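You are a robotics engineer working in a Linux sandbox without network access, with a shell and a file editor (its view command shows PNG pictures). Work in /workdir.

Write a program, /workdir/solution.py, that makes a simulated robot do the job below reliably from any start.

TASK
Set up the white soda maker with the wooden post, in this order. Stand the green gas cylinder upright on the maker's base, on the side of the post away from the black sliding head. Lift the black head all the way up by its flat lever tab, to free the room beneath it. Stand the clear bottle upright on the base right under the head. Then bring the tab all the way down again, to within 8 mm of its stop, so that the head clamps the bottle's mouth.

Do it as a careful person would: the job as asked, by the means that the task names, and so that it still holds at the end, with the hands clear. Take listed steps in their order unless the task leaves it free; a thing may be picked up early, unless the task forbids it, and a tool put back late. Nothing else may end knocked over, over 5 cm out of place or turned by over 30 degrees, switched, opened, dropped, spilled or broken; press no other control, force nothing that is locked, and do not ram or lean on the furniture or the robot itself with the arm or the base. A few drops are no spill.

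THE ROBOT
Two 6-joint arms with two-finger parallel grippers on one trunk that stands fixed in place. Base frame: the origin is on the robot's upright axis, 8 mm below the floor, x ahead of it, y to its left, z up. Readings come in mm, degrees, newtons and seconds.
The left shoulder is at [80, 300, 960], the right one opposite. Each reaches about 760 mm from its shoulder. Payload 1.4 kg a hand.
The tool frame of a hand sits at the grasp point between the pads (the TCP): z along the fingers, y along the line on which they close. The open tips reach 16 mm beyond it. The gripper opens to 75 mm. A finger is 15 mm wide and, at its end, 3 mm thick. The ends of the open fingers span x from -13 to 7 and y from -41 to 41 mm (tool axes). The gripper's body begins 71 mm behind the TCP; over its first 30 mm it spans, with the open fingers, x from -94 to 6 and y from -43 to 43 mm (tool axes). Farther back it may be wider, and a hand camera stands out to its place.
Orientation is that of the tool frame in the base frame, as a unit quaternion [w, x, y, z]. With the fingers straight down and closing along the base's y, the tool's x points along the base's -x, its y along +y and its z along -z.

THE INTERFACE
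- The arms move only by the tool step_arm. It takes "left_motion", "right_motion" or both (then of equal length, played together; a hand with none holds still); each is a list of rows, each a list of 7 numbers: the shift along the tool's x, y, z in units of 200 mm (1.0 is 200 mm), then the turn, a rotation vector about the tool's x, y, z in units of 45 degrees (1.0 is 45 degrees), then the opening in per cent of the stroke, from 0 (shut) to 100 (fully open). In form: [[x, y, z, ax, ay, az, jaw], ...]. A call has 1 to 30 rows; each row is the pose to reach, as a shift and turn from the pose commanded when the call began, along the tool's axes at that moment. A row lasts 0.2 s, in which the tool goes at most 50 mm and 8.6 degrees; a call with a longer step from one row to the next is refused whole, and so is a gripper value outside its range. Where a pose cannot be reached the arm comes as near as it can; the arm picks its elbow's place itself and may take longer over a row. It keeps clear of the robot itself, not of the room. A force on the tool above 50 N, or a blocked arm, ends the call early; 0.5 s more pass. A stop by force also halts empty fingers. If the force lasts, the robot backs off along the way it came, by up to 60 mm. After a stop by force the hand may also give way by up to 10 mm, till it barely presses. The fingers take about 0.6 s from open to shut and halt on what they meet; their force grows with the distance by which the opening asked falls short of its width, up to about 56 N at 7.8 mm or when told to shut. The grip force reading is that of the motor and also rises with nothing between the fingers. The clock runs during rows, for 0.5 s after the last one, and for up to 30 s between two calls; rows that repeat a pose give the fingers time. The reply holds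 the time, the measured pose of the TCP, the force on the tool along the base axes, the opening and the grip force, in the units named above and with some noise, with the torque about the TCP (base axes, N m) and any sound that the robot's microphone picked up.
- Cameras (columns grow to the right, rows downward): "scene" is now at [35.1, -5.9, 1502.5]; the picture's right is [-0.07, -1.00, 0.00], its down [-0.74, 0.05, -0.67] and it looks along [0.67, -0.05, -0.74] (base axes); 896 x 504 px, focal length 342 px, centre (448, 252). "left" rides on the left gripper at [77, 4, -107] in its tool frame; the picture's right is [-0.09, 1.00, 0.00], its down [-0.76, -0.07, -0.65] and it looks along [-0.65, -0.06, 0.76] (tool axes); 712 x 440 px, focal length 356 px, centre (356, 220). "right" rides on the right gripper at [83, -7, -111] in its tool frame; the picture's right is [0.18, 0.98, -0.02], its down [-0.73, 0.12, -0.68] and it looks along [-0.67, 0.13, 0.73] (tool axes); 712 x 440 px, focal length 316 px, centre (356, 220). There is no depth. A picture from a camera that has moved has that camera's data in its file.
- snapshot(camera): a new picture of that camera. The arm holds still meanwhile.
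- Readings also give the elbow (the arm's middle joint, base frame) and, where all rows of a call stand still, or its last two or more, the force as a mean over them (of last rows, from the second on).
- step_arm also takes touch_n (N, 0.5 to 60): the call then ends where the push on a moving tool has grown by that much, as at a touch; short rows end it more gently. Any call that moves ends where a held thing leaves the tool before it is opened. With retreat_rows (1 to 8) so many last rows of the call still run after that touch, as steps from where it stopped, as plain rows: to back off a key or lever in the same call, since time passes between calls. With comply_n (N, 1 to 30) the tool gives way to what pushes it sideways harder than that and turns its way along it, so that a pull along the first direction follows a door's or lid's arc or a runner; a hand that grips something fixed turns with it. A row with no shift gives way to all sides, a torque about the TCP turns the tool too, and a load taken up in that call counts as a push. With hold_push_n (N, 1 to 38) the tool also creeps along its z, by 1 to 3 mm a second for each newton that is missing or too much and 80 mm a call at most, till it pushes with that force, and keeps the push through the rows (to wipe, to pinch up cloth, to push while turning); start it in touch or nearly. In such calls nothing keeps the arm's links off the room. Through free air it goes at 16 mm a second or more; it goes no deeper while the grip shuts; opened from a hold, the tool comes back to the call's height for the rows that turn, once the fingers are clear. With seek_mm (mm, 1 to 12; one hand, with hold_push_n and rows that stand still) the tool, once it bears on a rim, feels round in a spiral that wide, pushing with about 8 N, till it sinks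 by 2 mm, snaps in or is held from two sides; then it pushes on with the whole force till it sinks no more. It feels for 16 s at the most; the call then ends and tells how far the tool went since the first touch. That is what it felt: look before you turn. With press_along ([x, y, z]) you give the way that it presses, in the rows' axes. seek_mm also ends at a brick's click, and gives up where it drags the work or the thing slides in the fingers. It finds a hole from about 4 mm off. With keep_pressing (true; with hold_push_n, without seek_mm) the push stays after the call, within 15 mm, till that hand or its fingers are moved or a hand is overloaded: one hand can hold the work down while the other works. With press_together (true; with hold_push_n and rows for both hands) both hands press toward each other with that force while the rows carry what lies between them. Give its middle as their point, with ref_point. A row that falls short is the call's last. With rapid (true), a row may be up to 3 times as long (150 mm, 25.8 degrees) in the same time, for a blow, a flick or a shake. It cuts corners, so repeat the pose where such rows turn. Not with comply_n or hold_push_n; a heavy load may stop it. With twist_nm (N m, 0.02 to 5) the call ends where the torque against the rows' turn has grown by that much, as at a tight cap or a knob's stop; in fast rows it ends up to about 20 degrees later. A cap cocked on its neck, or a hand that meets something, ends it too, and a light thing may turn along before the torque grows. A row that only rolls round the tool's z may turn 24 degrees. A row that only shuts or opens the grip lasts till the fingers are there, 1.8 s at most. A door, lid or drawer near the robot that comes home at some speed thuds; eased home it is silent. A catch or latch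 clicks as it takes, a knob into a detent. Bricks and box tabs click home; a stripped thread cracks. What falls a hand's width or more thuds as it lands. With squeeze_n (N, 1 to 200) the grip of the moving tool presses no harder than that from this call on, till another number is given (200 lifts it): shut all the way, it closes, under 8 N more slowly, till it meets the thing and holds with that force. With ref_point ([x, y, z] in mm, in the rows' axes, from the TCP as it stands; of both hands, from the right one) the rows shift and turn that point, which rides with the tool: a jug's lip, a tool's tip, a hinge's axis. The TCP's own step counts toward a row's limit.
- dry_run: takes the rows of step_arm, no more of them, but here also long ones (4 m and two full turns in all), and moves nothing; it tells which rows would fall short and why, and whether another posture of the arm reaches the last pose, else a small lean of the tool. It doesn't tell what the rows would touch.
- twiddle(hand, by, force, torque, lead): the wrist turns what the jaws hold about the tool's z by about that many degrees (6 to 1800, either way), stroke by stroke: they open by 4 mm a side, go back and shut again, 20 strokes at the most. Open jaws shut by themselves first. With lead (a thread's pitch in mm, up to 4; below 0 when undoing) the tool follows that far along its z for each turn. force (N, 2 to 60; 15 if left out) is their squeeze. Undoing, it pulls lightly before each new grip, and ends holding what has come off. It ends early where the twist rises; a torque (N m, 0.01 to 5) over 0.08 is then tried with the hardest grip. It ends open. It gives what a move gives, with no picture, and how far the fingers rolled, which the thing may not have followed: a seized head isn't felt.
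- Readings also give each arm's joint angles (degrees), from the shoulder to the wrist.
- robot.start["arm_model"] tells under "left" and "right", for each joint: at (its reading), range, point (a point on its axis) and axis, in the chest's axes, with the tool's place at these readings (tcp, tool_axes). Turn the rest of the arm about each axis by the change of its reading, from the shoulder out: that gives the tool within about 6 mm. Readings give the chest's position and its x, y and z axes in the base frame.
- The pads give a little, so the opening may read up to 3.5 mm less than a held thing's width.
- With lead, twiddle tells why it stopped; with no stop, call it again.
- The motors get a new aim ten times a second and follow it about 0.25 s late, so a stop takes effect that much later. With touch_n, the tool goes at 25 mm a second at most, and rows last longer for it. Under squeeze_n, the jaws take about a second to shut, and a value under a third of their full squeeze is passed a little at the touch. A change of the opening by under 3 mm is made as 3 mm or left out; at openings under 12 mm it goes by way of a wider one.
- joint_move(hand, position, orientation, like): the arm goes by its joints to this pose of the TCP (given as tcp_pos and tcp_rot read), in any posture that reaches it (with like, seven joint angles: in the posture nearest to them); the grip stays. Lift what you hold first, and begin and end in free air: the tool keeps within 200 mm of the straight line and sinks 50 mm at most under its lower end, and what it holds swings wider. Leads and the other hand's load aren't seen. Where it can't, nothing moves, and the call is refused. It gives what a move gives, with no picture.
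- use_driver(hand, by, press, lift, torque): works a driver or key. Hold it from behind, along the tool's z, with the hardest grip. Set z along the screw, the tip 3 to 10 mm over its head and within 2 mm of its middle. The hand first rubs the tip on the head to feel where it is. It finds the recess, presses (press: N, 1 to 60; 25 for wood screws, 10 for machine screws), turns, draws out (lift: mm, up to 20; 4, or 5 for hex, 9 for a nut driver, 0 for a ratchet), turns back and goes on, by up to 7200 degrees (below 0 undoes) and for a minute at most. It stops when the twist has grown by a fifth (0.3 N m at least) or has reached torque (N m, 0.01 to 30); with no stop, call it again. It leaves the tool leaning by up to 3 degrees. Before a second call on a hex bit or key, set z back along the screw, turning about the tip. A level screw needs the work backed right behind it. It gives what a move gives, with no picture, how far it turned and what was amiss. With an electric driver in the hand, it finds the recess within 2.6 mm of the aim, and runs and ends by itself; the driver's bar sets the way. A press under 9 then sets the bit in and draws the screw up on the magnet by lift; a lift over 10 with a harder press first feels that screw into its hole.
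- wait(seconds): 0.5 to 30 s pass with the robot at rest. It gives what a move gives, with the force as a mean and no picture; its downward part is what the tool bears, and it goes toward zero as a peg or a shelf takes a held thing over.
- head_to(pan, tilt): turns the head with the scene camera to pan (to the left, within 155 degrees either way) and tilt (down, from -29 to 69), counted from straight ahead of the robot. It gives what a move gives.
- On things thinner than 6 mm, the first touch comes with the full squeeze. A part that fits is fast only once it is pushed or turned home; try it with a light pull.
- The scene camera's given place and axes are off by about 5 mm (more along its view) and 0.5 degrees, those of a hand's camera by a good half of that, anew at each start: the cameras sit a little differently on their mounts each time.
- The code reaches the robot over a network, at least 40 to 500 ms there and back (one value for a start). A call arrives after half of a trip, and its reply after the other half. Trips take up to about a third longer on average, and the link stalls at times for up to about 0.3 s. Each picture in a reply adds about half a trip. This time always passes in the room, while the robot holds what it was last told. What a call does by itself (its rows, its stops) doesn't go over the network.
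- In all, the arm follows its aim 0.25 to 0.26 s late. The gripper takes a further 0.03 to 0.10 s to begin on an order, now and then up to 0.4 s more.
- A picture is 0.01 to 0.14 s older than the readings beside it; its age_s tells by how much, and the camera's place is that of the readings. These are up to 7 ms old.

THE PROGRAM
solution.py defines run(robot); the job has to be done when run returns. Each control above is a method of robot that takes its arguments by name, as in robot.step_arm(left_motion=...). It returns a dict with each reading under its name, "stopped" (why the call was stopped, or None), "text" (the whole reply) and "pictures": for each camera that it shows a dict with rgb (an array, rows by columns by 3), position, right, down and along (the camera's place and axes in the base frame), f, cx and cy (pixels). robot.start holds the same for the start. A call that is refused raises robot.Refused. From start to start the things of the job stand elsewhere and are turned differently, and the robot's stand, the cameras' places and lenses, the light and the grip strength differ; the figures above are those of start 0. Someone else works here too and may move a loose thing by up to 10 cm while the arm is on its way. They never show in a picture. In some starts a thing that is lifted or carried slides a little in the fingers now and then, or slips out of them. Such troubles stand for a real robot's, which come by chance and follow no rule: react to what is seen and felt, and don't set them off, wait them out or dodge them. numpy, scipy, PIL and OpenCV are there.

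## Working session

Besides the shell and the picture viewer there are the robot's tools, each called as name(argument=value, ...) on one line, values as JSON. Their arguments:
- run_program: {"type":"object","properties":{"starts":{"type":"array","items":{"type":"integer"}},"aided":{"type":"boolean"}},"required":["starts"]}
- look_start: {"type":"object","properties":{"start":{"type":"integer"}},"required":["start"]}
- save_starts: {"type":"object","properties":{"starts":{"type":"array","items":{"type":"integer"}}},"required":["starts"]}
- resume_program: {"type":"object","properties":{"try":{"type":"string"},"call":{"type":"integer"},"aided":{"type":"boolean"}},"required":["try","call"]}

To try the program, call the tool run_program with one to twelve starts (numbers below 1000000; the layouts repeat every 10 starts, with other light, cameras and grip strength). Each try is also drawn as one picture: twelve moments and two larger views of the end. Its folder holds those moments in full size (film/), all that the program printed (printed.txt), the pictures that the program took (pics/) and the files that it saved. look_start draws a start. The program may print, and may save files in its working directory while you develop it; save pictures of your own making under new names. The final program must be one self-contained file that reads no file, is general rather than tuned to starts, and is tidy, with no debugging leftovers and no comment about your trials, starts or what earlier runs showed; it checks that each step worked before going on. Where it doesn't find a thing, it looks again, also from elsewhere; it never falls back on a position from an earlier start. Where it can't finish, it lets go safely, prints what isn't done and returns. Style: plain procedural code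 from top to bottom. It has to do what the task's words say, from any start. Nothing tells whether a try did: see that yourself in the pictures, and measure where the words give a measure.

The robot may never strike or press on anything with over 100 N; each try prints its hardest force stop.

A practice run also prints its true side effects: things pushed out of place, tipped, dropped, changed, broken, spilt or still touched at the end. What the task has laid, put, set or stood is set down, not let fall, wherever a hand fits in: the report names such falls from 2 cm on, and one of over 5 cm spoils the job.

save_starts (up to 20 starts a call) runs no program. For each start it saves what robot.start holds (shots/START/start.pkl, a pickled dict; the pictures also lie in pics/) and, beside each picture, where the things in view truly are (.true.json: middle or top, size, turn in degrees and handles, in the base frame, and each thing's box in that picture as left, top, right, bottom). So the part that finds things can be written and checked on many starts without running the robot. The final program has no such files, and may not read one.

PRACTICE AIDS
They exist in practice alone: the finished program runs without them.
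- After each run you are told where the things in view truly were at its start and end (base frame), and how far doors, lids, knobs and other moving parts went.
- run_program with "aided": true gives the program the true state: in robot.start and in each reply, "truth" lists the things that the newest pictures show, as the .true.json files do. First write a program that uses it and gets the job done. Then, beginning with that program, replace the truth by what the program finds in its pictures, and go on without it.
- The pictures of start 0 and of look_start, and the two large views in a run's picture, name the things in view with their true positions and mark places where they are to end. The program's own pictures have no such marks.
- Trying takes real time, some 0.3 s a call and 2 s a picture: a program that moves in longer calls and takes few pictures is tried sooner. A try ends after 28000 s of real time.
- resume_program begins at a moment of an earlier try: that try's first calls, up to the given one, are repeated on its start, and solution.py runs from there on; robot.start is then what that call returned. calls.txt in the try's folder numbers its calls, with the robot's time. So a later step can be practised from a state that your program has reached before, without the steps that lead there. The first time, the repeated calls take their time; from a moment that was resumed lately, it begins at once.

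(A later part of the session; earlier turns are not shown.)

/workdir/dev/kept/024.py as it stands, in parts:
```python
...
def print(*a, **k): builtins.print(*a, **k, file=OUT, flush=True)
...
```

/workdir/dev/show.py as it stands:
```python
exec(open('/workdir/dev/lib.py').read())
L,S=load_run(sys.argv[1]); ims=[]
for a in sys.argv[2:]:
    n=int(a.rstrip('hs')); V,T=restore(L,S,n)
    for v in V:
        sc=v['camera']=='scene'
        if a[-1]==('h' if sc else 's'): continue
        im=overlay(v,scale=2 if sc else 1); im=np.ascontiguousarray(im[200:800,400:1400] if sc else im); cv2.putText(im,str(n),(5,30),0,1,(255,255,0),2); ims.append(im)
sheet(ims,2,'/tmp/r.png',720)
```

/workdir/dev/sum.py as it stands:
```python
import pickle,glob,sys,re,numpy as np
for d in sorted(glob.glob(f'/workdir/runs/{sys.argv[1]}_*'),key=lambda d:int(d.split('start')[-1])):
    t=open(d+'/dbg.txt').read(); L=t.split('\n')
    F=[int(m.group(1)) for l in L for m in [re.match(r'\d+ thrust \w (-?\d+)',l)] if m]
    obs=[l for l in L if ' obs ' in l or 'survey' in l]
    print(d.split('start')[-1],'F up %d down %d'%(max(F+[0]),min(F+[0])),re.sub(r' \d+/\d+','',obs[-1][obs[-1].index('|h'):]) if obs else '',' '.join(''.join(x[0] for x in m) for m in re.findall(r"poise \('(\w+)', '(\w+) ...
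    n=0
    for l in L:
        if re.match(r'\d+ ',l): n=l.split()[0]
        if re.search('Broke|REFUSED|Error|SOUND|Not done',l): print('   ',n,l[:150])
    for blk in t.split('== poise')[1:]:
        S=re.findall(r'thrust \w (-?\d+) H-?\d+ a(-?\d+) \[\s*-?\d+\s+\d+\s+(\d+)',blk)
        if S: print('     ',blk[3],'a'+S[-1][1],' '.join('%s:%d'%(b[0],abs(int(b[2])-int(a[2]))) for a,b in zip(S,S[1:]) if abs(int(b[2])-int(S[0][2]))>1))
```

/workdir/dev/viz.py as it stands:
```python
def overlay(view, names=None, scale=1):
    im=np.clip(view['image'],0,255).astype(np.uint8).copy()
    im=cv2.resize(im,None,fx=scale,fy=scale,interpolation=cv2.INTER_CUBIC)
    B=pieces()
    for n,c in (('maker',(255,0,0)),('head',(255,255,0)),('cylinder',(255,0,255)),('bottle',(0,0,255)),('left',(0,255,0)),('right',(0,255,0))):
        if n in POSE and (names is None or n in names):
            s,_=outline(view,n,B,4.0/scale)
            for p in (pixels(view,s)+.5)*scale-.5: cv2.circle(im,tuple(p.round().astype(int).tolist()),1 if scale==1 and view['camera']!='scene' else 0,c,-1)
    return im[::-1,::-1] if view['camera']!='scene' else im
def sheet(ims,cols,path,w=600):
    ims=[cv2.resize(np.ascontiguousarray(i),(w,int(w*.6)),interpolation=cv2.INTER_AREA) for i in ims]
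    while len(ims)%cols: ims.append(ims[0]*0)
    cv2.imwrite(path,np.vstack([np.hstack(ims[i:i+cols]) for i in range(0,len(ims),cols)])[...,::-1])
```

```bash
cd /workdir; cat dev/p6.py
```

```text
# ---------------------------------------------------------------- looking

def park(robot, hand):
    side = HANDS[hand]
    swing(robot, hand, shift(230, side * 520, 1020) @ facing(side * 35, 55))
    ARM[hand]["parked"] = True


def survey(robot):
    """With both arms out of the way, find the three things and map what else stands on the table."""
    views = []
    for pan in (-59, -41, -23, 49, 31, 13, -5):
        robot.head_to(pan=pan, tilt=38)
        views.append((abs(pan + 5), pan, look(robot, "scene")))
    views = [entry[-1] for entry in sorted(views)]
    if not any(search([view], "maker", 0.55) for view in views):
        raise RuntimeError("the soda maker is not to be seen")
    POSE.setdefault("head", POSE["maker"])
    free = {"scene mount": (5, 5, 7, 0.5, 0.5, 0.5), "table": (15, 15, 10, 0, 0, 0), "maker": (3, 3, 0, 0, 0, 2)}
    fit(views, ["maker"], free, 12)
    for name in PROFILE:
        if not any(search(views[k:] + views[:k], name, 0.45) for k in (0, 3, 4)):
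            raise RuntimeError(f"the {name} is not to be seen")
    fit(views, ["maker", *PROFILE], {**free, **dict.fromkeys(PROFILE, (5, 3, 0, 0, 0, 0))}, 1)
    find_head(views[:3])
    map_clutter(raised_points(views[0], views[1:]))


def find_head(views):
    """Measure how far the head is lifted."""
    scores = {}
    for lift in range(0, STROKE + 1, 2):
        POSE["head"] = POSE["maker"] @ shift(z=lift)
        scores[lift] = match(views, "head")
    POSE["head"] = POSE["maker"] @ shift(z=max(scores, key=scores.get))
    fit(views, ["head"], {"head": (0, 0, 2, 0, 0, 0)}, 0)


def observe(robot, hand, *needed):
    """Bring the model in line with new pictures, in which the needed things have to show."""
    views = [look(robot, "scene"), look(robot, hand)]
    free = {hand: (3, 3, 3, 1, 1, 1), "maker": (1.5, 1.5, 0, 0, 0, 0.7), "head": (0, 0, 1, 0, 0, 0)}
    for name in PROFILE:
        free[name] = (6, 1, 3, 0, 2.5, 1) if PARENT[name] == hand else (3, 3, 0, 0, 0, 0)
    fit(views, [hand, *SOLIDS], free)
    for name in needed:
        if match(views, name) < 0.42:
            raise RuntimeError(f"the {name} is not where it was")
    return views


def lookout(hand):
    place = np.array([330, HANDS[hand] * 300 + 0.3 * POSE["maker"][1, 3], POSE["maker"][2, 3] + 240])
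    return shift(*place) @ facing(bearing(POSE["maker"][:3, 3] - place), 30)


def put_away(robot, hand):
    if not ARM[hand]["parked"]:
        move(robot, hand, way_to(hand, lookout(hand), np.inf))
        park(robot, hand)


def bring_out(robot, hand):
    """Make this the working hand, and learn from its camera how far it lies from its readings."""
    if not ARM[OTHER[hand]]["posted"]:
        put_away(robot, OTHER[hand])
    if ARM[hand]["parked"]:
        swing(robot, hand, lookout(hand))
        ARM[hand]["parked"] = False
        view = look(robot, hand)
        fit([view], [hand], {hand + " mount": (3, 3, 4, 0.3, 0.3, 0.3)})
        fit([view], list(SOLIDS), {hand: (4, 4, 5, 3, 3, 3)}, 200)
    observe(robot, hand, "maker")


def best_plan(planner, *details):
    """The hand that runs the smaller risk, followed by its plan."""
    plans = {hand: planner(hand, *details) for hand in HANDS}
    hand = min(HANDS, key=lambda hand: plans[hand][0] + 0.03 * ARM[hand]["parked"])
    if plans[hand][0] > 10:
        raise RuntimeError("neither hand has room for it")
    return hand, *plans[hand][1:]


# ---------------------------------------------------------------- the steps of the job

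def reach(robot, hand, name, offset):
    """Bring the fingers round a thing, looking again on the way."""
    move(robot, hand, way_to(hand, backed(POSE[name] @ offset, STAND_OFF)))
    for distance in (60, 0, 0):
        observe(robot, hand, name)
        move(robot, hand, [backed(POSE[name] @ offset, distance)], 60)
        settle(robot, hand)


def heave(robot, hand, height):
    """Raise the tool by this much, with a force that grows as far as needed. Tells whether it got there."""
    arm = ARM[hand]
    start, level, gone, gain = aim(hand), POSE[hand][2, 3], 0.0, 0.0
    while gone < height and arm["load"] < 20:
        move(robot, hand, [shift(z=min(gone + 8, height + 4)) @ start], 50, arm["load"] + 0.8 * (gain < 3))
        gain = POSE[hand][2, 3] - level - gone
        gone += gain
    return gone >= height


def unload(robot, hand):
    """Stop leading the arm, so that it stays where it is once it lets go."""
    goal = aim(hand)
    ARM[hand]["lag"] = FRICTION
    move(robot, hand, [shift(z=POSE[hand][2, 3] - goal[2, 3]) @ goal], 50, 0.0)


def holding_at(hand, name, pose):
    """The tool pose that brings the held thing to this pose in the maker's frame."""
    return POSE["maker"] @ pose @ relative(POSE[name], POSE[hand])


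def take_hold(robot, hand, name, grasp, opening, width):
    ARM[hand]["opening"] = opening
    reach(robot, hand, name, grasp)
    grip(robot, hand, 0.0)
    if abs(ARM[hand]["width"] - width) > 7:
        raise RuntimeError(f"the fingers did not get the {name}")


def pick_up(robot, hand, name, grasp):
    radii, heights = np.transpose(PROFILE[name])
    take_hold(robot, hand, name, grasp, 75.0, 2 * np.interp(grasp[2, 3], heights, radii))
    PARENT[name] = hand
    in_hand = relative(POSE[hand], POSE[name])
    set_pose(name, POSE[hand] @ shift(y=-(in_hand @ grasp)[1, 3]) @ in_hand)
    if not heave(robot, hand, 3 if ground(name) else CARRY_HEIGHT - 4):
        raise RuntimeError(f"the {name} does not come up")


def set_down(robot, hand, name, pose):
    move(robot, hand, [holding_at(hand, name, pose)], 25, ARM[hand]["load"] - 2)
    PARENT[name] = "maker" if pose[2, 3] > DECK / 2 else "table"
    unload(robot, hand)
    grip(robot, hand, RELEASE[name])
    set_pose(name, shift(*POSE[name][:2, 3], POSE["maker"][2, 3] + pose[2, 3]))


def draw_back(robot, hand):
    move(robot, hand, [backed(POSE[hand], STAND_OFF)], 70)


def off_slot(name):
    return np.linalg.norm(in_maker(name) - (0, SLOT_Y[name], DECK))


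def carry_in(robot, hand, name, stations):
    """Take the held thing low over the table to the base, over its rim and into its slot."""
    beside, over_rim, slot = stations
    stages = [(2, slot)]
    observe(robot, hand, name)
    if off_slot(name) > 45:
        move(robot, hand, way_to(hand, holding_at(hand, name, shift(z=ground(name) + CARRY_HEIGHT) @ beside)), 90)
        move(robot, hand, [holding_at(hand, name, shift(z=DECK + 12) @ beside)], 50)
        observe(robot, hand, "maker", name)
        move(robot, hand, [holding_at(hand, name, shift(z=DECK + 12) @ beside)], 50)
        settle(robot, hand)
        stages.insert(0, (9, over_rim))
    for height, pose in stages:
        glide(robot, hand, holding_at(hand, name, shift(z=DECK + height) @ pose))
        observe(robot, hand, "maker", name)
        glide(robot, hand, holding_at(hand, name, shift(z=DECK + 2) @ pose))
    set_down(robot, hand, name, shift(z=DECK) @ slot)


def stand(robot, name):
    """Stand the cylinder or the bottle in its slot on the base."""
    for _ in range(3):
        hand, grasp, stations = best_plan(plan_stand, name)
        bring_out(robot, hand)
        pick_up(robot, hand, name, grasp)
        carry_in(robot, hand, name, stations)
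        draw_back(robot, hand)
        observe(robot, hand, "maker", name)
        if off_slot(name) < SLOT_SLACK[name]:
            return
    raise RuntimeError(f"the {name} stands {off_slot(name):.0f} mm off its place")


def stroke(robot, hand, lift):
    """Draw the held tab with this upward force, while the other hand, if it is at the base, balances the maker."""
    helper, joints = OTHER[hand], ARM[hand]["joints"]
    force, peaks = lift * UP, {}
    if ARM[helper]["posted"]:
        lift_y = relative(POSE["maker"], POSE[hand] @ shift(z=acting_place(hand, joints, force)[0]))[1, 3]
        hold = min(1.2 * lift, strength(helper, ARM[helper]["joints"], -UP))
        slant = min(side_force(lift, lift_y, hold, in_maker(helper)[1]) / hold, 0.45) * POSE["maker"][:3, 1]
        hold = min(hold, strength(helper, ARM[helper]["joints"], -UP - slant))
        peaks[helper] = (-hold * (UP + slant), FINGERTIP)
        force = force + 0.8 * hold * slant
    acts, borne = acting_place(hand, joints, force)
    thrust(robot, {hand: (borne * force, acts), **peaks})


def slide_head(robot, hand, grasp, way):
    """Draw the tab up (way 1) or down (way -1) in ever harder strokes, till the head rests against its stop."""
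    bring_out(robot, hand)
    take_hold(robot, hand, "head", grasp, RELEASE["head"], TAB[1][2] - TAB[0][2])
    start, level, distance = aim(hand), POSE[hand][2, 3], travel(way)
    force, gone, stalls = 8.0, 0.0, 0
    while stalls < 2:
        move(robot, hand, [shift(z=way * gone) @ start], 40, way * 4.0)
        stroke(robot, hand, way * force)
        gain = way * (POSE[hand][2, 3] - level) - gone
        gone += gain
        if ARM[hand]["width"] < 4 or gone > distance + 15:
            raise RuntimeError("the fingers have lost the tab")
        stalls += gain < 1 and (gone > distance - 7 or force >= MOST_FORCE)
        force = min(force + 3.75 * (gain < 5 and not stalls), MOST_FORCE)
    unload(robot, hand)
    grip(robot, hand, RELEASE["head"])
    draw_back(robot, hand)
    set_pose("head", shift(z=way * min(gone, distance)) @ POSE["head"])
    find_head(observe(robot, hand, "maker"))
    if travel(way) > HEAD_SLACK:
        raise RuntimeError(f"the head is {travel(way):.0f} mm short of its stop")


def lift_head(robot):
    """One hand lifts the tab while the other keeps the maker's base on the table."""
    hand, grasp, above = best_plan(plan_lifting)
    helper = OTHER[hand]
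    bring_out(robot, helper)
    ARM[helper]["opening"] = 0.0
    reach(robot, helper, "maker", above)
    move(robot, helper, [shift(z=-POISE) @ aim(helper)], 40)
    move(robot, helper, [], load=-8.0)
    ARM[helper]["posted"] = True
    slide_head(robot, hand, grasp, 1)
    put_away(robot, hand)
    stop_pressing(robot, helper)
    draw_back(robot, helper)


def stop_pressing(robot, hand):
    ARM[hand]["posted"] = False
    move(robot, hand, [], load=0.0)
    move(robot, hand, [shift(z=POISE + 5) @ aim(hand)], 40)


def lower_head(robot):
    slide_head(robot, *best_plan(plan_lowering), -1)


# ---------------------------------------------------------------- the whole job

STEPS = [("stand the gas cylinder on the base", stand, "cylinder"),
         ("lift the head", lift_head),
         ("stand the bottle under the head", stand, "bottle"),
         ("bring the head down on the bottle", lower_head)]


def steps_left():
    head_up, head_down = travel(1) <= HEAD_SLACK, travel(-1) <= HEAD_SLACK
    bottle_in = off_slot("bottle") < SLOT_SLACK["bottle"] + 6 * (not head_up)
    done = (off_slot("cylinder") < SLOT_SLACK["cylinder"] + 6, head_up or bottle_in, bottle_in, bottle_in and head_down)
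    return [step for step, is_done in zip(STEPS, done) if not is_done]


def let_go(robot, hand):
    """Put down what the hand holds, where it stands firmly, and draw the open hand back."""
    arm = ARM[hand]
    for name in held_by(hand):
        if arm["width"] > 15:
            x, y, z = in_maker(name)
            on_base = box_distance(np.array([x, y, DECK / 2]), BASE) < -9
            while not on_base and box_distance(np.array([x, y, 0]), BASE) < PROFILE[name][1][0] + 8:
                x -= 5
            turned = turn("z", bearing(relative(POSE["maker"], POSE[name])[:3, 0]))
            move(robot, hand, [holding_at(hand, name, shift(x, y, z) @ turned)], 50)
            set_down(robot, hand, name, shift(x, y, DECK * on_base) @ turned)
        else:
            PARENT[name] = "table"
            grip(robot, hand, RELEASE[name])
    if arm["posted"]:
        stop_pressing(robot, hand)
    unload(robot, hand)
    if arm["width"] > arm["opening"] + 4:
        grip(robot, hand, min(arm["width"] + 18, 75.0))
    if POSE[hand][0, 3] > 450:
        draw_back(robot, hand)


def clear_hands(robot):
    """Empty both hands and park them beside the trunk."""
    for hand in sorted(HANDS, key=lambda hand: ARM[hand]["posted"]):
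        if ARM[hand]["parked"]:
            continue
        if CLUTTER:
            let_go(robot, hand)
            put_away(robot, hand)
        else:
            move(robot, hand, [shift(270 - POSE[hand][0, 3], 0, 35) @ POSE[hand]])
            park(robot, hand)


def run(robot):
    begin(robot)
    steps = list(STEPS)
    for rounds_left in range(ROUNDS, -1, -1):
        try:
            clear_hands(robot)
            survey(robot)
            steps = steps_left()
            if not steps:
                print("The soda maker is set up.")
                return
            while steps and rounds_left:
                _, action, *arguments = steps[0]
                action(robot, *arguments)
                steps.pop(0)
        except (RuntimeError, robot.Refused) as trouble:
            print(f"Broke off: {trouble}.")
    print("Not done: " + ("; ".join(step[0] for step in steps) or "the final check") + ".")
```

```bash
cd /workdir; cat dev/d.sh dev/mk.sh; ls dev runs | tail -80; cat runs/024_start8/printed.txt | head -30
```

```text
# d.sh run from to [c|b|h|all]
k=${4:-c}
awk -v a=$2 -v b=$3 '{ if ($1+0>0) n=$1+0; if (n>=a && n<=b) print }' /workdir/runs/$1/dbg.txt | case $k in c) sed 's/|b .*//; s/|b\[.*//; s/|h [^|]*//';; b) sed 's/|c[^|]*//';; h) sed 's/|c.*//';; *) cat;; esac | sed 's/\. / /g; s/\.\]/]/g; s/  */ /g'
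cd /workdir
python3 - "$@" <<'P'
import sys
s='\n\n\n'.join(open(f'dev/p{i}.py').read().strip('\n') for i in range(1,7))+'\n'
for a in sys.argv[1:]:
    if a.endswith('.py'): s+=open(a).read()
if 'final' not in sys.argv: s+=open('dev/wrap.py').read()
open('solution.py','w').write(s); compile(s,'s','exec')
import glob
n=max(int(d[5:8]) for d in glob.glob('runs/*'))+1; open(f'dev/kept/{n:03d}.py','w').write(s)
P
replay.py
show.py
sum.py
sv
t1.py
t2.py
t3.py
t4.py
t5.py
t6.py
v1
v2
viz.py
wrap.py

runs:
002_start0
004_start10
004_start11
004_start12
004_start13
004_start14
004_start15
004_start16
004_start17
004_start18
004_start19
005_start0
006_start0
007_start0
008_start1
008_start10
008_start2
008_start3
008_start4
008_start5
008_start6
008_start7
008_start8
008_start9
009_start10
009_start20
009_start30
010_start10
010_start20
010_start30
011_start10
012_start10
013_start10
014_start1
014_start10
014_start2
014_start3
014_start4
014_start5
014_start6
014_start7
014_start8
014_start9
015_start10
016_start4
016_start6
016_start7
016_start8
016_start9
017_start9
018_start9
019_start9
020_start9
021_start4
021_start9
022_start9
023_start9
024_start1
024_start106
024_start119
024_start2
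024_start3
024_start5
024_start8
```

View /workdir/runs/024_start8/film.png

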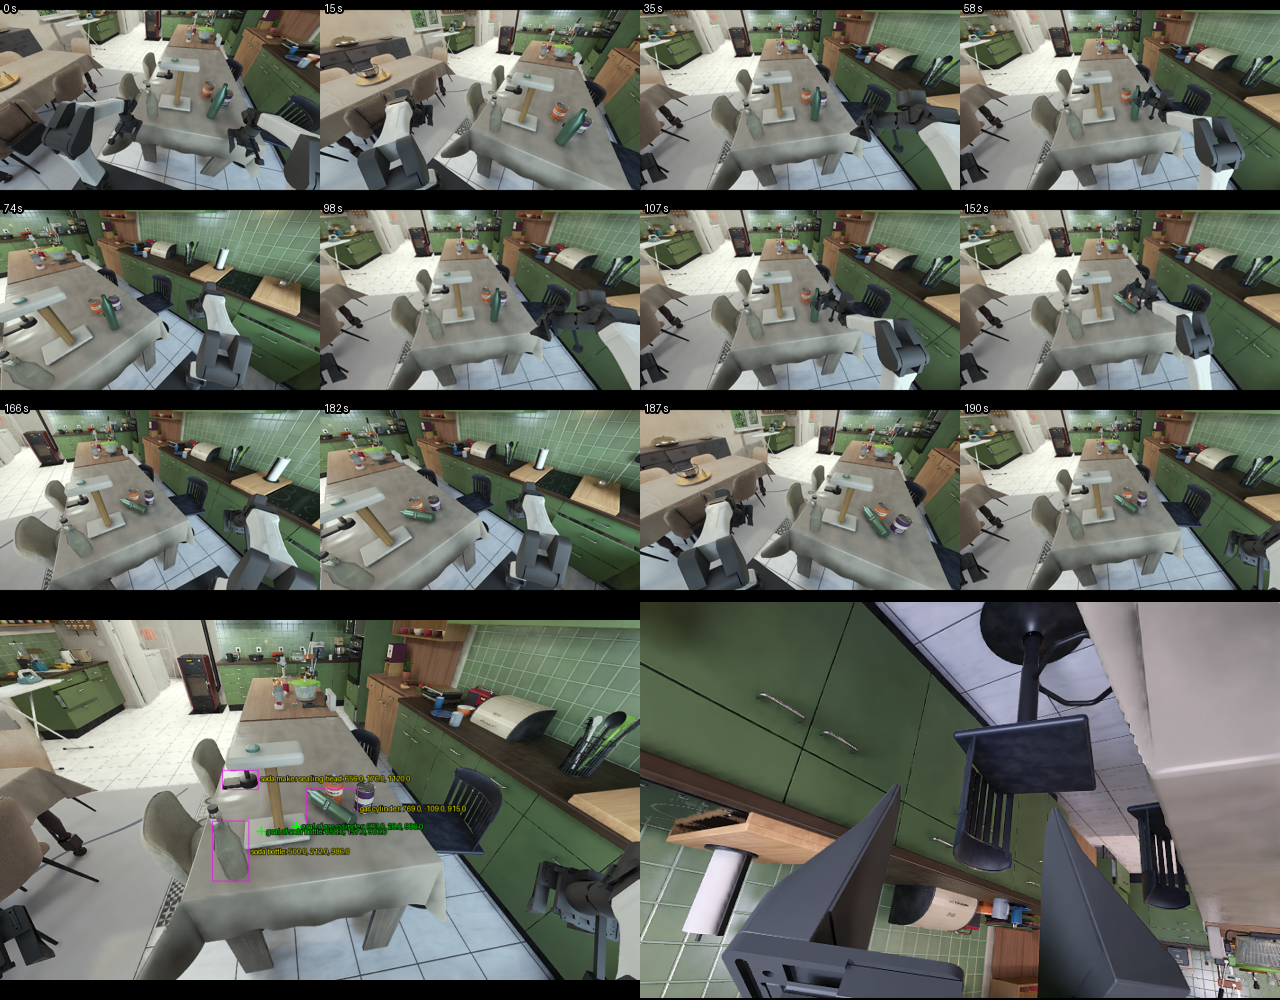

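```bash
cd /workdir; cat dev/wrap.py; bash dev/d.sh 024_start8 36 56 c; echo ......; bash dev/d.sh 024_start8 80 125 c
```

```text
# ================= dev wrapper
import copy, pickle, traceback, time
np.set_printoptions(suppress=True, linewidth=220, precision=1)
import builtins
OUT = open('dbg.txt', 'w') if 'REPLAY' not in globals() else None
def print(*a, **k): builtins.print(*a, **k, file=OUT, flush=True)
LOG = []; TRUTH = {}; VIEWS = []; STATES = {}
class Spy:
    def __init__(s, robot):
        s.r = robot; s.start = robot.start; s.Refused = robot.Refused; s.n = 0; s.note(robot.start)
        LOG.append(('start', {}, robot.start))
    def note(s, r):
        for t in r.get('truth') or []: TRUTH[t['name']] = dict(t, n=s.n)
        if 'time_s' in r: s.last = r
    def __getattr__(s, name):
        def call(**kw):
            try: r = getattr(s.r, name)(**kw)
            except s.Refused as e:
                LOG.append((name, kw, str(e))); print('REFUSED', name, e); raise
            s.n += 1; s.note(r); LOG.append((name, kw, r))
            if r['stopped']: print(s.n, 'STOPPED', r['stopped'])
            for k in r:
                if 'sound' in k or 'hear' in k: print(s.n, 'SOUND', r[k])
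            return r
        return call
def true_poses():
    out = {}
    t = TRUTH.get('soda maker')
    if t: out['maker'] = shift(*t['centre'][:2], t['foot_top_z'][0]) @ turn('z', t['yaw'] + 180)
    for k, y in (('soda maker bottle stand', 60), ('soda maker gas cylinder bay', -70)):
        u = TRUTH.get(k)
        if u and (not t or u['n'] > t['n']): out['maker'] = shift(*u['top']) @ turn('z', u['yaw'] + 180) @ shift(0, -y, -20); t = u
    return out
def report(robot, hand, tag, views=()):
    s = '%3d %-7s' % (robot.n, tag)
    if hand:
        a = ARM[hand]; s += '%s e%s miss%s L%.1f w%.0f' % (hand[0], a['error'], difference(a['goal'], a['reading'])[:3].round().astype(int), a['load'], a['width'])
    M = true_poses().get('maker')
    for name, tn in (('maker', None), ('head', 'soda maker sealing head'), ('cylinder', 'gas cylinder'), ('bottle', 'soda bottle')):
        if name not in POSE: continue
        s += ' |' + name[0]
        if views: s += ' ' + '/'.join('%d' % (100 * agreement(v, name)[0]) for v in views)
        t = TRUTH.get(tn)
        if name == 'maker':
            if M is not None: s += str(difference(M, POSE['maker'])[[0, 1, 2, 5]].round().astype(int))
        elif name == 'head': s += ' %.1f' % in_maker('head')[2] + (' T%.1f' % (44 - t['now']) if t else '')
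        else:
            mid = (relative(POSE['maker'], POSE[name]) @ shift(z=PROFILE[name][-1][1] / 2))[:3, 3]
            s += str(in_maker(name).round().astype(int)) + '%.0f' % lean(POSE[name])
            if t and M is not None: s += ' d%s%s' % ((mid - place_points(np.linalg.inv(M), np.array([t['centre']]))[0]).round().astype(int), t['tilt']) + ('?' if t['n'] < robot.n - 1 else '')
    print(' '.join(s.split()).replace('[ ', '['))
def hook(name, after=None, before=None):
    f = globals()[name]
    def g(*a, **k):
        if before: before(*a)
        r = f(*a, **k)
        if after: after(r, *a)
        return r
    globals()[name] = g
def seen_hook(r, robot, hand, *a):
    report(robot, hand, 'obs', r)
    STATES[robot.n] = copy.deepcopy((POSE, ARM, PARENT, TRUTH))
    if 'overlay' in globals(): VIEWS.append((robot.n, [overlay(v, scale=2 if v['camera'] == 'scene' else 1) for v in r]))
_observe = observe
def observe(robot, hand, *needed):
    LOOKS.clear()
    try: return _observe(robot, hand, *needed)
    finally: seen_hook(LOOKS[-2:], robot, hand)
LOOKS = []
hook('look', lambda r, *a: LOOKS.append(r))
hook('survey', lambda r, robot, *a: report(robot, None, 'survey'))
hook('heave', lambda r, robot, hand, *a: print(robot.n, 'heave', np.round(a, 1), r, 'L%.1f z%.0f' % (ARM[hand]['load'], POSE[hand][2, 3] - POSE['maker'][2, 3]), 'F', robot.last[hand + '_wrist_force']))
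_bc = best_choice
def best_choice(f, *b):
    r = _bc(lambda *c: (*f(*c), np.transpose(c)), *b); print('   ', f.__qualname__.split('.')[0], '%.2f' % r[0], r[-1].round(1)); return r[:-1]
hook('stand', None, lambda robot, name: print('== stand', name, robot.last['time_s']))
hook('slide_head', None, lambda robot, h, g, w: print('== poise', (h, 'up' if w > 0 else 'down'), robot.last['time_s']))
hook('thrust', lambda r, robot, p: print(robot.n, 'thrust', *['%s %.0f H%.0f a%.0f %s' % (h[0], f[0][2], f[0][1], f[1], (relative(POSE['maker'], POSE[h]) @ shift(z=16))[:3, 3].round().astype(int)) for h, f in p.items()]))
_run = run
def run(robot):
    spy = Spy(robot)
    try:
        _run(spy)
    except Exception:
        print(traceback.format_exc()[-600:])
    finally:
        if 'overlay' not in globals(): pickle.dump(LOG, open('log.pkl', 'wb')); pickle.dump(STATES, open('states.pkl', 'wb'))
45 heave [8] True L8.8 z183 F [-1.1, -0.5, -12.1]
47 obs r e[4 3.6 -1.8 0.3 0.7 0.4] miss[2 -1 -5] L8.8 w58 |m 89/89[1 4 3 0] |c 86/86[-80 -251 8]1 d[2 -1 0]1 
 way_to 0.04 [-41.3 -17.2 0 ]
48 STOPPED stopped in row 5 (right hand): the held thing left the tool; the commanded pose is now the measured one
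Broke off: stopped in row 5 (right hand): the held thing left the tool; the commanded pose is now the measured one.
 way_to 0.02 [ 2.5 19.7 0 ]
......
82 obs r e[4.4 2.3 -0.6 0.3 0.8 0 ] miss[-1 0 0] L0.0 w75 |m 89/86[1 4 3 0] |c 83/96[-90 -247 0]0 d[2 -1 1]0 
95 STOPPED stopped in row 1 (right hand): the arm was blocked; the commanded pose is now the measured one
Broke off: stopped in row 1 (right hand): the arm was blocked; the commanded pose is now the measured one.
Broke off: the right hand is held up.
Broke off: the right hand is held up.
Broke off: the right hand is held up.
Broke off: the right hand is held up.
 way_to 0.02 [-1.3 18.3 0.3]
Broke off: the cylinder is not to be seen.
Broke off: the cylinder is not to be seen.
Not done: stand the gas cylinder on the base; lift the head; stand the bottle under the head; bring the head down on the bottle.
```

```bash
cd /workdir; cat dev/lib.py dev/cmdlog.py; python3 - <<'P'
import pickle, numpy as np
L=pickle.load(open('runs/024_start8/log.pkl','rb'))
n=0
for name,kw,r in L[1:]:
    if isinstance(r,str): print('ref',r); continue
    n+=1
    if 80<=n<=118 and name!='snapshot':
        m=kw.get('right_motion')
        print(n,name,len(m) if m else '', r.get('time_s'), r.get('right_tcp_pos'), r.get('right_wrist_force'), r.get('right_grip_width'), r.get('right_joint angles'), (r['stopped'] or '')[:60])
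P
```

```text
import pickle,glob,time,sys,types,copy
exec(''.join(open(f'/workdir/dev/p{i}.py').read() for i in range(1,7))+open('/workdir/dev/viz.py').read())
np.set_printoptions(suppress=True,linewidth=200,precision=1)
def load_run(r): return pickle.load(open(f'/workdir/runs/{r}/log.pkl','rb')),pickle.load(open(f'/workdir/runs/{r}/states.pkl','rb'))
def restore(L,S,n):
    p,a,par,T=copy.deepcopy(S[n]); POSE.clear(); POSE.update(p); ARM.update(a); PARENT.update(par)
    ok=[e for e in L if not isinstance(e[2],str)]
    V=[look(types.SimpleNamespace(snapshot=lambda camera,r=e[2]:r),e[1]['camera']) for e in ok[n-1:n+1]]
    return V,T
import pickle,sys,glob
exec(open('dev/p1.py').read())
np.set_printoptions(suppress=True,linewidth=200,precision=1)
def pose(r,h): return make_pose(Rotation.from_quat(np.roll(r[h+'_tcp_rot'],-1)).as_matrix(),r[h+'_tcp_pos'])
L=pickle.load(open(sys.argv[1]+'/log.pkl','rb')); C={h:pose(L[0][2],h) for h in HANDS}; a,b=map(int,sys.argv[2:4])
for n,(name,kw,r) in enumerate(L):
    if isinstance(r,str): continue
    if name=='joint_move': h=kw['hand']; C[h]=make_pose(Rotation.from_quat(np.roll(kw['orientation'],-1)).as_matrix(),kw['position'])
    if name=='step_arm':
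        h='left' if 'left_motion' in kw else 'right'
        P=[C[h]]+[C[h]@nudged(np.eye(4),np.array(row[:6])*np.repeat((200,45),3)) for row in kw[h+'_motion']]; C[h]=P[-1]
        qc,re=joints_for(h,np.array(P)); qm=joints_for(h,pose(r,h))[0]
        odd=[l for l in r['text'].split('\n') if not l.startswith(('left_','right_','chest','head pan','time_s','left joints allow','right joints allow'))]
        if a<=n<=b: print(n,h[0],len(P)-1,'reach %.0f'%re.min(),'qc',qc[-1].round(),'lag',qc[-1]-qm,odd)
80 step_arm 6 107.3 [595.9, -161.3, 1066.7] [-8.0, -0.7, -0.1] 74.9 [3.8, 20.0, 0.0, 109.8, -43.4, 52.3, 2.0] 
83 step_arm 1 108.9 [596.0, -162.1, 1066.9] [-1.3, 0.6, -0.5] 74.9 [3.7, 20.0, 0.0, 109.7, -43.5, 52.2, 2.5] 
84 step_arm 3 110.3 [596.2, -161.7, 1067.0] [0.5, 0.1, 0.7] 57.8 [3.7, 20.0, 0.0, 109.7, -43.5, 52.4, 2.4] 
85 step_arm 2 111.4 [598.0, -162.0, 1068.8] [-0.5, 0.6, -5.8] 57.8 [3.8, 19.9, 0.0, 108.7, -41.5, 52.6, 2.3] 
86 step_arm 2 112.4 [598.4, -162.0, 1069.3] [-2.6, 0.1, -7.4] 57.8 [3.8, 19.9, 0.0, 108.3, -40.8, 52.6, 2.2] 
87 step_arm 2 113.5 [598.6, -162.5, 1069.6] [-1.8, 0.5, -6.8] 57.8 [3.7, 19.9, 0.0, 108.3, -40.8, 52.6, 2.2] 
88 step_arm 1 114.3 [598.6, -162.5, 1070.1] [4.1, 0.4, -7.1] 57.8 [3.7, 19.8, 0.0, 108.3, -40.9, 52.6, 2.2] 
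89 step_arm 1 115.2 [598.6, -162.3, 1070.2] [-1.4, 0.4, -7.8] 57.8 [3.7, 19.8, 0.0, 108.3, -40.9, 52.6, 2.2] 
90 step_arm 1 116.0 [598.6, -162.0, 1070.9] [4.0, -0.1, -6.9] 57.8 [3.8, 19.8, 0.0, 108.3, -41.0, 52.6, 2.2] 
91 step_arm 1 117.0 [598.0, -161.4, 1071.5] [8.9, 0.3, -9.9] 57.8 [3.9, 19.7, 0.0, 108.3, -41.0, 52.7, 2.3] 
92 step_arm 1 117.8 [598.7, -162.4, 1071.8] [0.2, -0.4, -8.6] 57.8 [3.8, 19.8, 0.0, 108.3, -41.0, 52.8, 2.5] 
93 step_arm 1 118.7 [598.7, -163.1, 1072.5] [5.7, 1.2, -10.6] 57.8 [3.7, 19.6, 0.0, 108.2, -41.0, 52.8, 2.5] 
94 step_arm 1 119.5 [598.0, -161.7, 1074.7] [2.5, 0.8, -14.7] 57.8 [3.8, 19.5, 0.0, 108.2, -41.1, 52.8, 2.9] 
95 step_arm 1 120.9 [597.3, -161.9, 1109.0] [-2.2, 0.8, 2.9] 59.7 [3.7, 17.8, 0.0, 106.6, -42.8, 52.3, 3.1] stopped in row 1 (right hand): the arm was blocked; the comm
96 joint_move  122.2 [596.5, -160.5, 1108.8] [-0.6, 0.2, 3.3] 53.8 [3.7, 17.9, 0.0, 107.0, -43.9, 52.2, 3.3] 
97 joint_move  123.1 [595.8, -159.7, 1110.2] [0.1, 0.5, -0.9] 53.8 [3.8, 17.8, 0.0, 107.0, -43.9, 52.0, 3.3] 
98 step_arm 2 124.2 [607.6, -156.6, 1110.4] [-7.2, 0.2, -0.4] 53.8 [4.1, 19.4, 0.0, 100.8, -35.1, 51.9, 2.4] 
99 step_arm 8 126.4 [604.7, -150.3, 1107.7] [-2.2, 0.0, 7.9] 53.5 [4.4, 21.1, 0.0, 104.6, -46.8, 50.9, 4.6] 
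100 joint_move  127.3 [604.9, -151.1, 1107.7] [-2.1, -0.9, 8.9] 53.5 [4.3, 21.1, 0.0, 104.6, -46.8, 50.9, 4.6] 
101 joint_move  128.2 [604.5, -151.7, 1110.9] [-4.2, 0.3, -1.2] 53.5 [4.2, 20.9, 0.0, 104.5, -47.0, 50.8, 4.8] 
102 step_arm 3 129.4 [623.9, -144.6, 1111.6] [-10.3, -1.7, -2.0] 53.5 [5.0, 23.5, 0.0, 94.2, -31.8, 51.3, 2.7] 
103 step_arm 10 132.1 [619.9, -139.0, 1108.3] [-0.7, -0.5, 9.3] 53.1 [5.5, 24.6, 0.0, 99.4, -45.0, 51.2, 4.7] 
104 joint_move  132.9 [619.8, -138.6, 1108.4] [0.1, -0.9, 8.7] 53.1 [5.5, 24.6, 0.0, 99.4, -45.0, 51.2, 4.7] 
105 joint_move  133.8 [618.8, -137.9, 1111.8] [-1.6, -0.4, -1.5] 53.1 [5.6, 24.4, 0.0, 99.3, -45.2, 51.2, 5.1] 
106 step_arm 3 135.1 [637.8, -129.8, 1110.7] [-5.5, -1.4, -1.1] 53.1 [6.4, 27.2, 0.0, 88.9, -30.1, 51.9, 2.5] 
107 step_arm 10 137.7 [634.7, -124.5, 1107.3] [-0.6, 0.5, 8.2] 52.5 [6.9, 28.2, 0.0, 94.0, -43.0, 51.9, 4.2] 
108 joint_move  138.6 [634.7, -124.5, 1107.4] [-0.4, -0.1, 8.1] 52.5 [6.9, 28.2, 0.0, 94.0, -43.0, 51.9, 4.2] 
109 joint_move  139.4 [633.9, -123.7, 1110.9] [1.2, 0.8, 0.9] 52.5 [7.0, 28.0, 0.0, 93.9, -43.2, 51.9, 4.4] 
110 step_arm 3 140.7 [654.1, -115.9, 1108.0] [-6.8, -2.6, -2.2] 52.5 [7.7, 31.6, 0.0, 82.2, -26.8, 52.5, 2.2] 
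111 step_arm 10 143.4 [649.7, -109.9, 1104.9] [-0.1, 1.0, 7.8] 52.1 [8.3, 32.1, 0.0, 88.5, -41.0, 52.8, 3.8] 
112 joint_move  144.2 [649.7, -109.9, 1105.0] [0.0, 2.0, 8.2] 52.1 [8.3, 32.1, 0.0, 88.5, -41.0, 52.8, 3.7] 
113 joint_move  145.1 [648.9, -109.6, 1108.4] [-2.1, 0.6, -1.9] 52.1 [8.3, 31.8, 0.0, 88.4, -41.2, 52.7, 3.9] 
114 step_arm 3 146.4 [668.7, -102.2, 1103.7] [-8.4, -1.6, -2.2] 52.1 [8.9, 35.8, 0.0, 76.7, -25.8, 53.2, 2.4] 
115 step_arm 9 149.3 [665.5, -94.9, 1099.9] [0.8, 1.4, 7.1] 51.8 [9.6, 36.3, 0.0, 81.6, -36.9, 53.5, 3.4] 
116 step_arm 4 150.8 [668.1, -96.8, 1103.4] [1.4, 0.5, -1.4] 51.5 [9.5, 36.0, 0.0, 77.8, -28.6, 53.5, 1.7] 
117 step_arm 3 152.2 [667.9, -96.7, 1101.4] [1.4, 0.7, -1.5] 69.6 [9.5, 35.9, 0.0, 77.8, -28.0, 53.5, 1.7] 
118 step_arm 1 153.1 [667.5, -96.9, 1099.4] [1.6, 1.0, -1.6] 69.6 [9.5, 35.9, 0.0, 77.7, -27.2, 53.5, 1.8] 
```

```bash
cd /workdir; cat > dev/calls.py <<'P'
import pickle,sys
L=[e for e in pickle.load(open('/workdir/runs/%s/log.pkl'%sys.argv[1],'rb')) if not isinstance(e[2],str)]
h=sys.argv[2]; a,b=map(int,sys.argv[3:5])
for n,(name,kw,r) in enumerate(L):
    if a<=n<=b and name not in('snapshot','start'):
        m=kw.get(h+'_motion')
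        odd=[l[:70] for l in r['text'].split('\n') if not l.startswith(('left_','right_','chest','head pan','time_s','left joints allow','right joints allow'))]
        print(n,name[:5],len(m) if m else '', r.get('time_s'), [round(x) for x in r[h+'_tcp_pos']], [round(x) for x in r[h+'_wrist_force']], r.get(h+'_grip_width'), r.get(h+'_gripper_force'), *odd)
P
python3 dev/calls.py 024_start8 right 44 56; python3 dev/calls.py 024_start8 right 94 97; grep -h -n "STOPPED" runs/02[1-4]_*/dbg.txt runs/016*/dbg.txt runs/014*/dbg.txt | grep -c "held thing"; grep "held thing" runs/*/dbg.txt | grep STOPPED | cut -c1-70
```

```text
44 step_ 1 56.8 [610, -167, 1076] [6, 0, -12] 57.8 60.0
45 step_ 1 57.6 [610, -167, 1078] [-1, 0, -12] 57.8 60.5
48 step_ 17 60.4 [560, -144, 1165] [-1, 0, 1] 0.0 45.8 stopped in row 5 (right hand): the held thing left the tool; the comma
49 joint  61.2 [560, -144, 1165] [0, 0, 0] 0.0 45.8
50 joint  62.1 [560, -144, 1164] [0, 0, 1] 0.0 45.9
51 step_ 3 63.8 [560, -144, 1165] [0, 0, 1] 70.0 0.0
52 step_ 1 64.6 [560, -144, 1165] [0, 0, 0] 70.0 0.0
53 step_ 8 66.8 [486, -227, 1165] [4, 0, 0] 70.0 0.0
54 step_ 9 69.7 [325, -275, 1129] [-1, 3, -1] 70.0 0.0
55 joint  71.0 [232, -520, 1024] [1, 2, 3] 70.0 0.1
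56 head_  72.7 [232, -520, 1024] [1, 0, 2] 70.0 0.1
94 step_ 1 119.5 [598, -162, 1075] [2, 1, -15] 57.8 60.7
95 step_ 1 120.9 [597, -162, 1109] [-2, 1, 3] 59.7 1.1 stops so far: 1 stopped in row 1 (right hand): the arm was blocked; the commanded pose
96 joint  122.2 [596, -160, 1109] [-1, 0, 3] 53.8 59.0 stops so far: 1
97 joint  123.1 [596, -160, 1110] [0, 0, -1] 53.8 59.5 stops so far: 1
3
runs/016_start7/dbg.txt:222 STOPPED stopped in row 6 (right hand): the
runs/024_start3/dbg.txt:48 STOPPED stopped in row 4 (right hand): the 
runs/024_start8/dbg.txt:48 STOPPED stopped in row 5 (right hand): the 
```

```bash
cd /workdir; python3 dev/calls.py 024_start3 right 43 50; python3 dev/calls.py 016_start7 right 214 224; bash dev/d.sh 024_start3 46 75 c | cut -c1-150; python3 - <<'P'
# look for small slides: changes of grip width / grip force in any call while holding
import pickle,glob
for d in sorted(glob.glob('/workdir/runs/02[1-4]_*'))+sorted(glob.glob('/workdir/runs/01[46]_*')):
    try: L=[e for e in pickle.load(open(d+'/log.pkl','rb')) if not isinstance(e[2],str)]
    except Exception as e: continue
    out=[]
    for n,(name,kw,r) in enumerate(L):
        if name=='step_arm':
            for h in ('left','right'):
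                m=kw.get(h+'_motion')
                if m and m[-1][6]==0 and r[h+'_grip_width']>5 and r[h+'_gripper_force']<45: out.append((n,h[0],r[h+'_grip_width'],r[h+'_gripper_force']))
    print(d[14:],out[:8])
P
```

```text
43 step_ 1 53.4 [701, -228, 1096] [4, -1, -6] 57.6 52.2
44 step_ 1 54.2 [702, -228, 1099] [5, -1, -10] 57.6 51.9
45 step_ 1 55.0 [702, -229, 1107] [1, -1, -12] 57.6 52.2
48 step_ 30 58.4 [634, -238, 1206] [0, 0, 0] 0.0 38.2 stopped in row 4 (right hand): the held thing left the tool; the comma
49 joint  59.1 [633, -238, 1206] [0, 1, 0] 0.0 38.6
50 joint  60.0 [633, -237, 1206] [0, 1, 0] 0.0 38.3
215 step_ 1 322.7 [697, -67, 1104] [-8, -6, 0] 74.9 0.2
216 step_ 1 323.5 [697, -68, 1110] [3, 1, -1] 74.9 0.0
217 step_ 1 324.3 [697, -66, 1104] [3, 2, 2] 74.9 0.0
218 step_ 3 325.7 [696, -66, 1104] [1, 1, 1] 41.0 51.4
219 step_ 2 326.7 [697, -64, 1114] [-2, -1, -2] 41.0 50.5
222 step_ 26 330.1 [649, 14, 1117] [0, -2, 1] 0.0 39.3 stopped in row 6 (right hand): the held thing left the tool; the comma
223 joint  330.9 [649, 14, 1117] [-2, -1, -1] 0.0 39.4
224 joint  331.7 [649, 14, 1117] [-2, -2, 0] 0.0 39.7
47 obs r e[4 -9.7 -18.2 -2.5 2.1 -1.6] miss[2 -1 -1] L8.8 w58 |m 95/88[2 -1 -4 0] |c 68/85[-19 -299 10]0 d[-3 0 0]0 
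 way_to 3.17 [-200 -95.4 0 ]
48 STOPPED stopped in row 4 (right hand): the held thing left the tool; the commanded pose is now the measured one
Broke off: stopped in row 4 (right hand): the held thing left the tool; the commanded pose is now the measured one.
 way_to 0.01 [-0.4 13.1 4.3]
69 survey |m[1 -1 -4 0] |c[-36 -296 0]0 d[-3 0 1]0 
 plan_stand 696.69 [162.7 -13.4 -61.7 8.6 22.1]
 plan_stand 1.05 [192.4 0.2 34.9 12.1 0 ]
73 obs r e[1 1 -4.8 -2.4 -2 -0.9] miss[1 -2 -4] L0.0 w70 |m 96/73[2 -1 -4 0] |c 81/84[-37 -296 0]0 d[-4 0 0]0 
 way_to 0.03 [-1.3 10.7 20.6]
021_start4 []
021_start9 []
022_start9 []
023_start9 []
024_start1 []
024_start106 []
024_start119 []
024_start2 []
024_start3 []
024_start5 []
024_start8 [(95, 'r', 59.7, 1.1)]
014_start1 []
014_start10 []
014_start2 []
014_start3 []
014_start4 []
014_start5 []
014_start6 []
014_start7 []
014_start8 []
014_start9 []
016_start4 []
016_start6 []
016_start7 []
016_start8 []
016_start9 []
```

```bash
cd /workdir; python3 dev/sum.py 024 | grep -A14 "start5" | cut -c1-260 | head -30; bash dev/d.sh 024_start5 95 112 h | cut -c1-170
```

```text
95 obs l e[-1 -0.3 -3.3 0.5 0.7 2.7] miss[1 1 1] L0.0 w28 |m 88/36[-2 -2 2 0] |h 89/34 -0.2 T0.0 
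99 obs l e[1.1 -3 -6.4 0.2 0.7 3.2] miss[0 0 0] L0.0 w28 |m 87/24[-2 -2 2 -1] |h 84/35 -1.0 T0.0 
108 obs l e[2 -1.4 -13.6 -0.9 0.4 2.1] miss[0 1 5] L0.0 w28 |m 30/25[-35 0 2 6] |h 7/43 -2.0 T0.0 
Broke off: the head is not where it was.
 way_to 0.06 [-32.9 -44.8 19.1]
 way_to 0.02 [ 5.8 -0.3 19.7]
```

```bash
cd /workdir; bash dev/d.sh 024_start5 0 95 h | cut -c1-150; python3 dev/show.py 024_start5 92h 99h 108h 108s
```

```text
18 survey |m[-1 -1 2 -1] |h -0.1 T0.0 
 plan_stand 2593.41 [143.6 -14 -41.2 -34.9 6.6]
 plan_stand 0.09 [176 -0.9 30 58.5 7.7]
22 obs r e[-9.8 -4.8 5.2 1.6 -0.1 0.4] miss[1 -2 -3] L0.0 w75 |m 92/90[-1 -2 2 -1] |h 93/69 -0.2 T0.0 
 way_to 0.01 [ 5.4 15.2 4.7]
25 obs r e[-9.2 -0.4 8.5 0.8 -1 0.5] miss[0 1 1] L0.0 w75 |m 91/94[-1 -2 2 -1] |h 93/93 -0.5 T0.0 
30 obs r e[-8.7 -2.5 8.2 0.7 -1 0.7] miss[1 0 -1] L0.0 w75 |m 91/92[-1 -2 2 0] |h 93/90 -0.2 T0.0 
33 obs r e[-8.4 -3 8.5 0.7 -1.2 0.7] miss[0 0 1] L0.0 w75 |m 92/88[-1 -2 2 0] |h 93/0 -0.0 T0.0 
45 heave [8] True L8.0 z184 F [-3.2, 0.7, -9.8]
47 obs r e[-8 -2.6 8.6 0.7 -1.3 1.2] miss[2 1 -1] L8.0 w58 |m 91/94[-1 -2 2 0] |h 90/0 0.1 T0.0 
 way_to 0.07 [-64 -33.6 0 ]
51 obs r e[-6.5 -1.8 10.6 0.8 -1.1 0.9] miss[1 2 3] L8.0 w58 |m 90/94[-1 -2 2 0] |h 89/0 0.1 T0.0 
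58 obs r e[-5.6 -2.6 10.3 0.6 -0.7 0.2] miss[0 -1 0] L8.0 w58 |m 88/84[-1 -2 2 0] |h 89/0 0.1 T0.0 
67 obs r e[-7.2 -1.8 11 1 -0.7 0.6] miss[0 -1 0] L8.0 w58 |m 91/95[-1 -2 2 0] |h 90/0 0.1 T0.0 
74 obs r e[-6.7 0.2 6.8 0.6 -0.6 0.3] miss[0 -1 -4] L0.0 w70 |m 88/93[-1 -2 2 0] |h 89/73 0.2 T0.0 
 plan_lifting 0.66 [123 -2.9 24 -0.7 -51.1 77.9 37.9 18.2 93.1]
 plan_lifting 1.70 [122.9 7.9 13.3 -0.4 -52 91 21.7 -30.6 -92.1]
76 obs r e[-6.5 0.2 6.5 0.6 -0.7 0.2] miss[0 -1 -4] L0.0 w70 |m 89/94[-1 -2 2 0] |h 90/76 0.2 T0.0 
 way_to 2.86 [-30 -11.2 61.8]
79 obs r e[-4.7 -2 10.9 0.8 -2.1 1.5] miss[-1 0 0] L0.0 w0 |m 88/98[-1 -2 2 0] |h 92/0 0.2 T0.0 
82 obs r e[-4.9 0.2 10.8 0.7 -2.1 1.5] miss[1 0 1] L0.0 w0 |m 90/99[-1 -2 2 0] |h 92/0 0.2 T0.0 
85 obs r e[-5.7 0.7 10.4 0.8 -1.9 1.5] miss[0 0 1] L0.0 w0 |m 88/96[-1 -2 2 0] |h 91/0 0.2 T0.0 
== poise ('left', 'up') 125.0
92 obs l e[0.1 0.3 -2.8 1.4 0.5 1.4] miss[2 2 -4] L0.0 w75 |m 90/76[-2 -2 2 -1] |h 89/67 -0.2 T0.0 
 way_to 0.06 [-32.7 -48 32.9]
95 obs l e[-1 -0.3 -3.3 0.5 0.7 2.7] miss[1 1 1] L0.0 w28 |m 88/36[-2 -2 2 0] |h 89/34 -0.2 T0.0 
```

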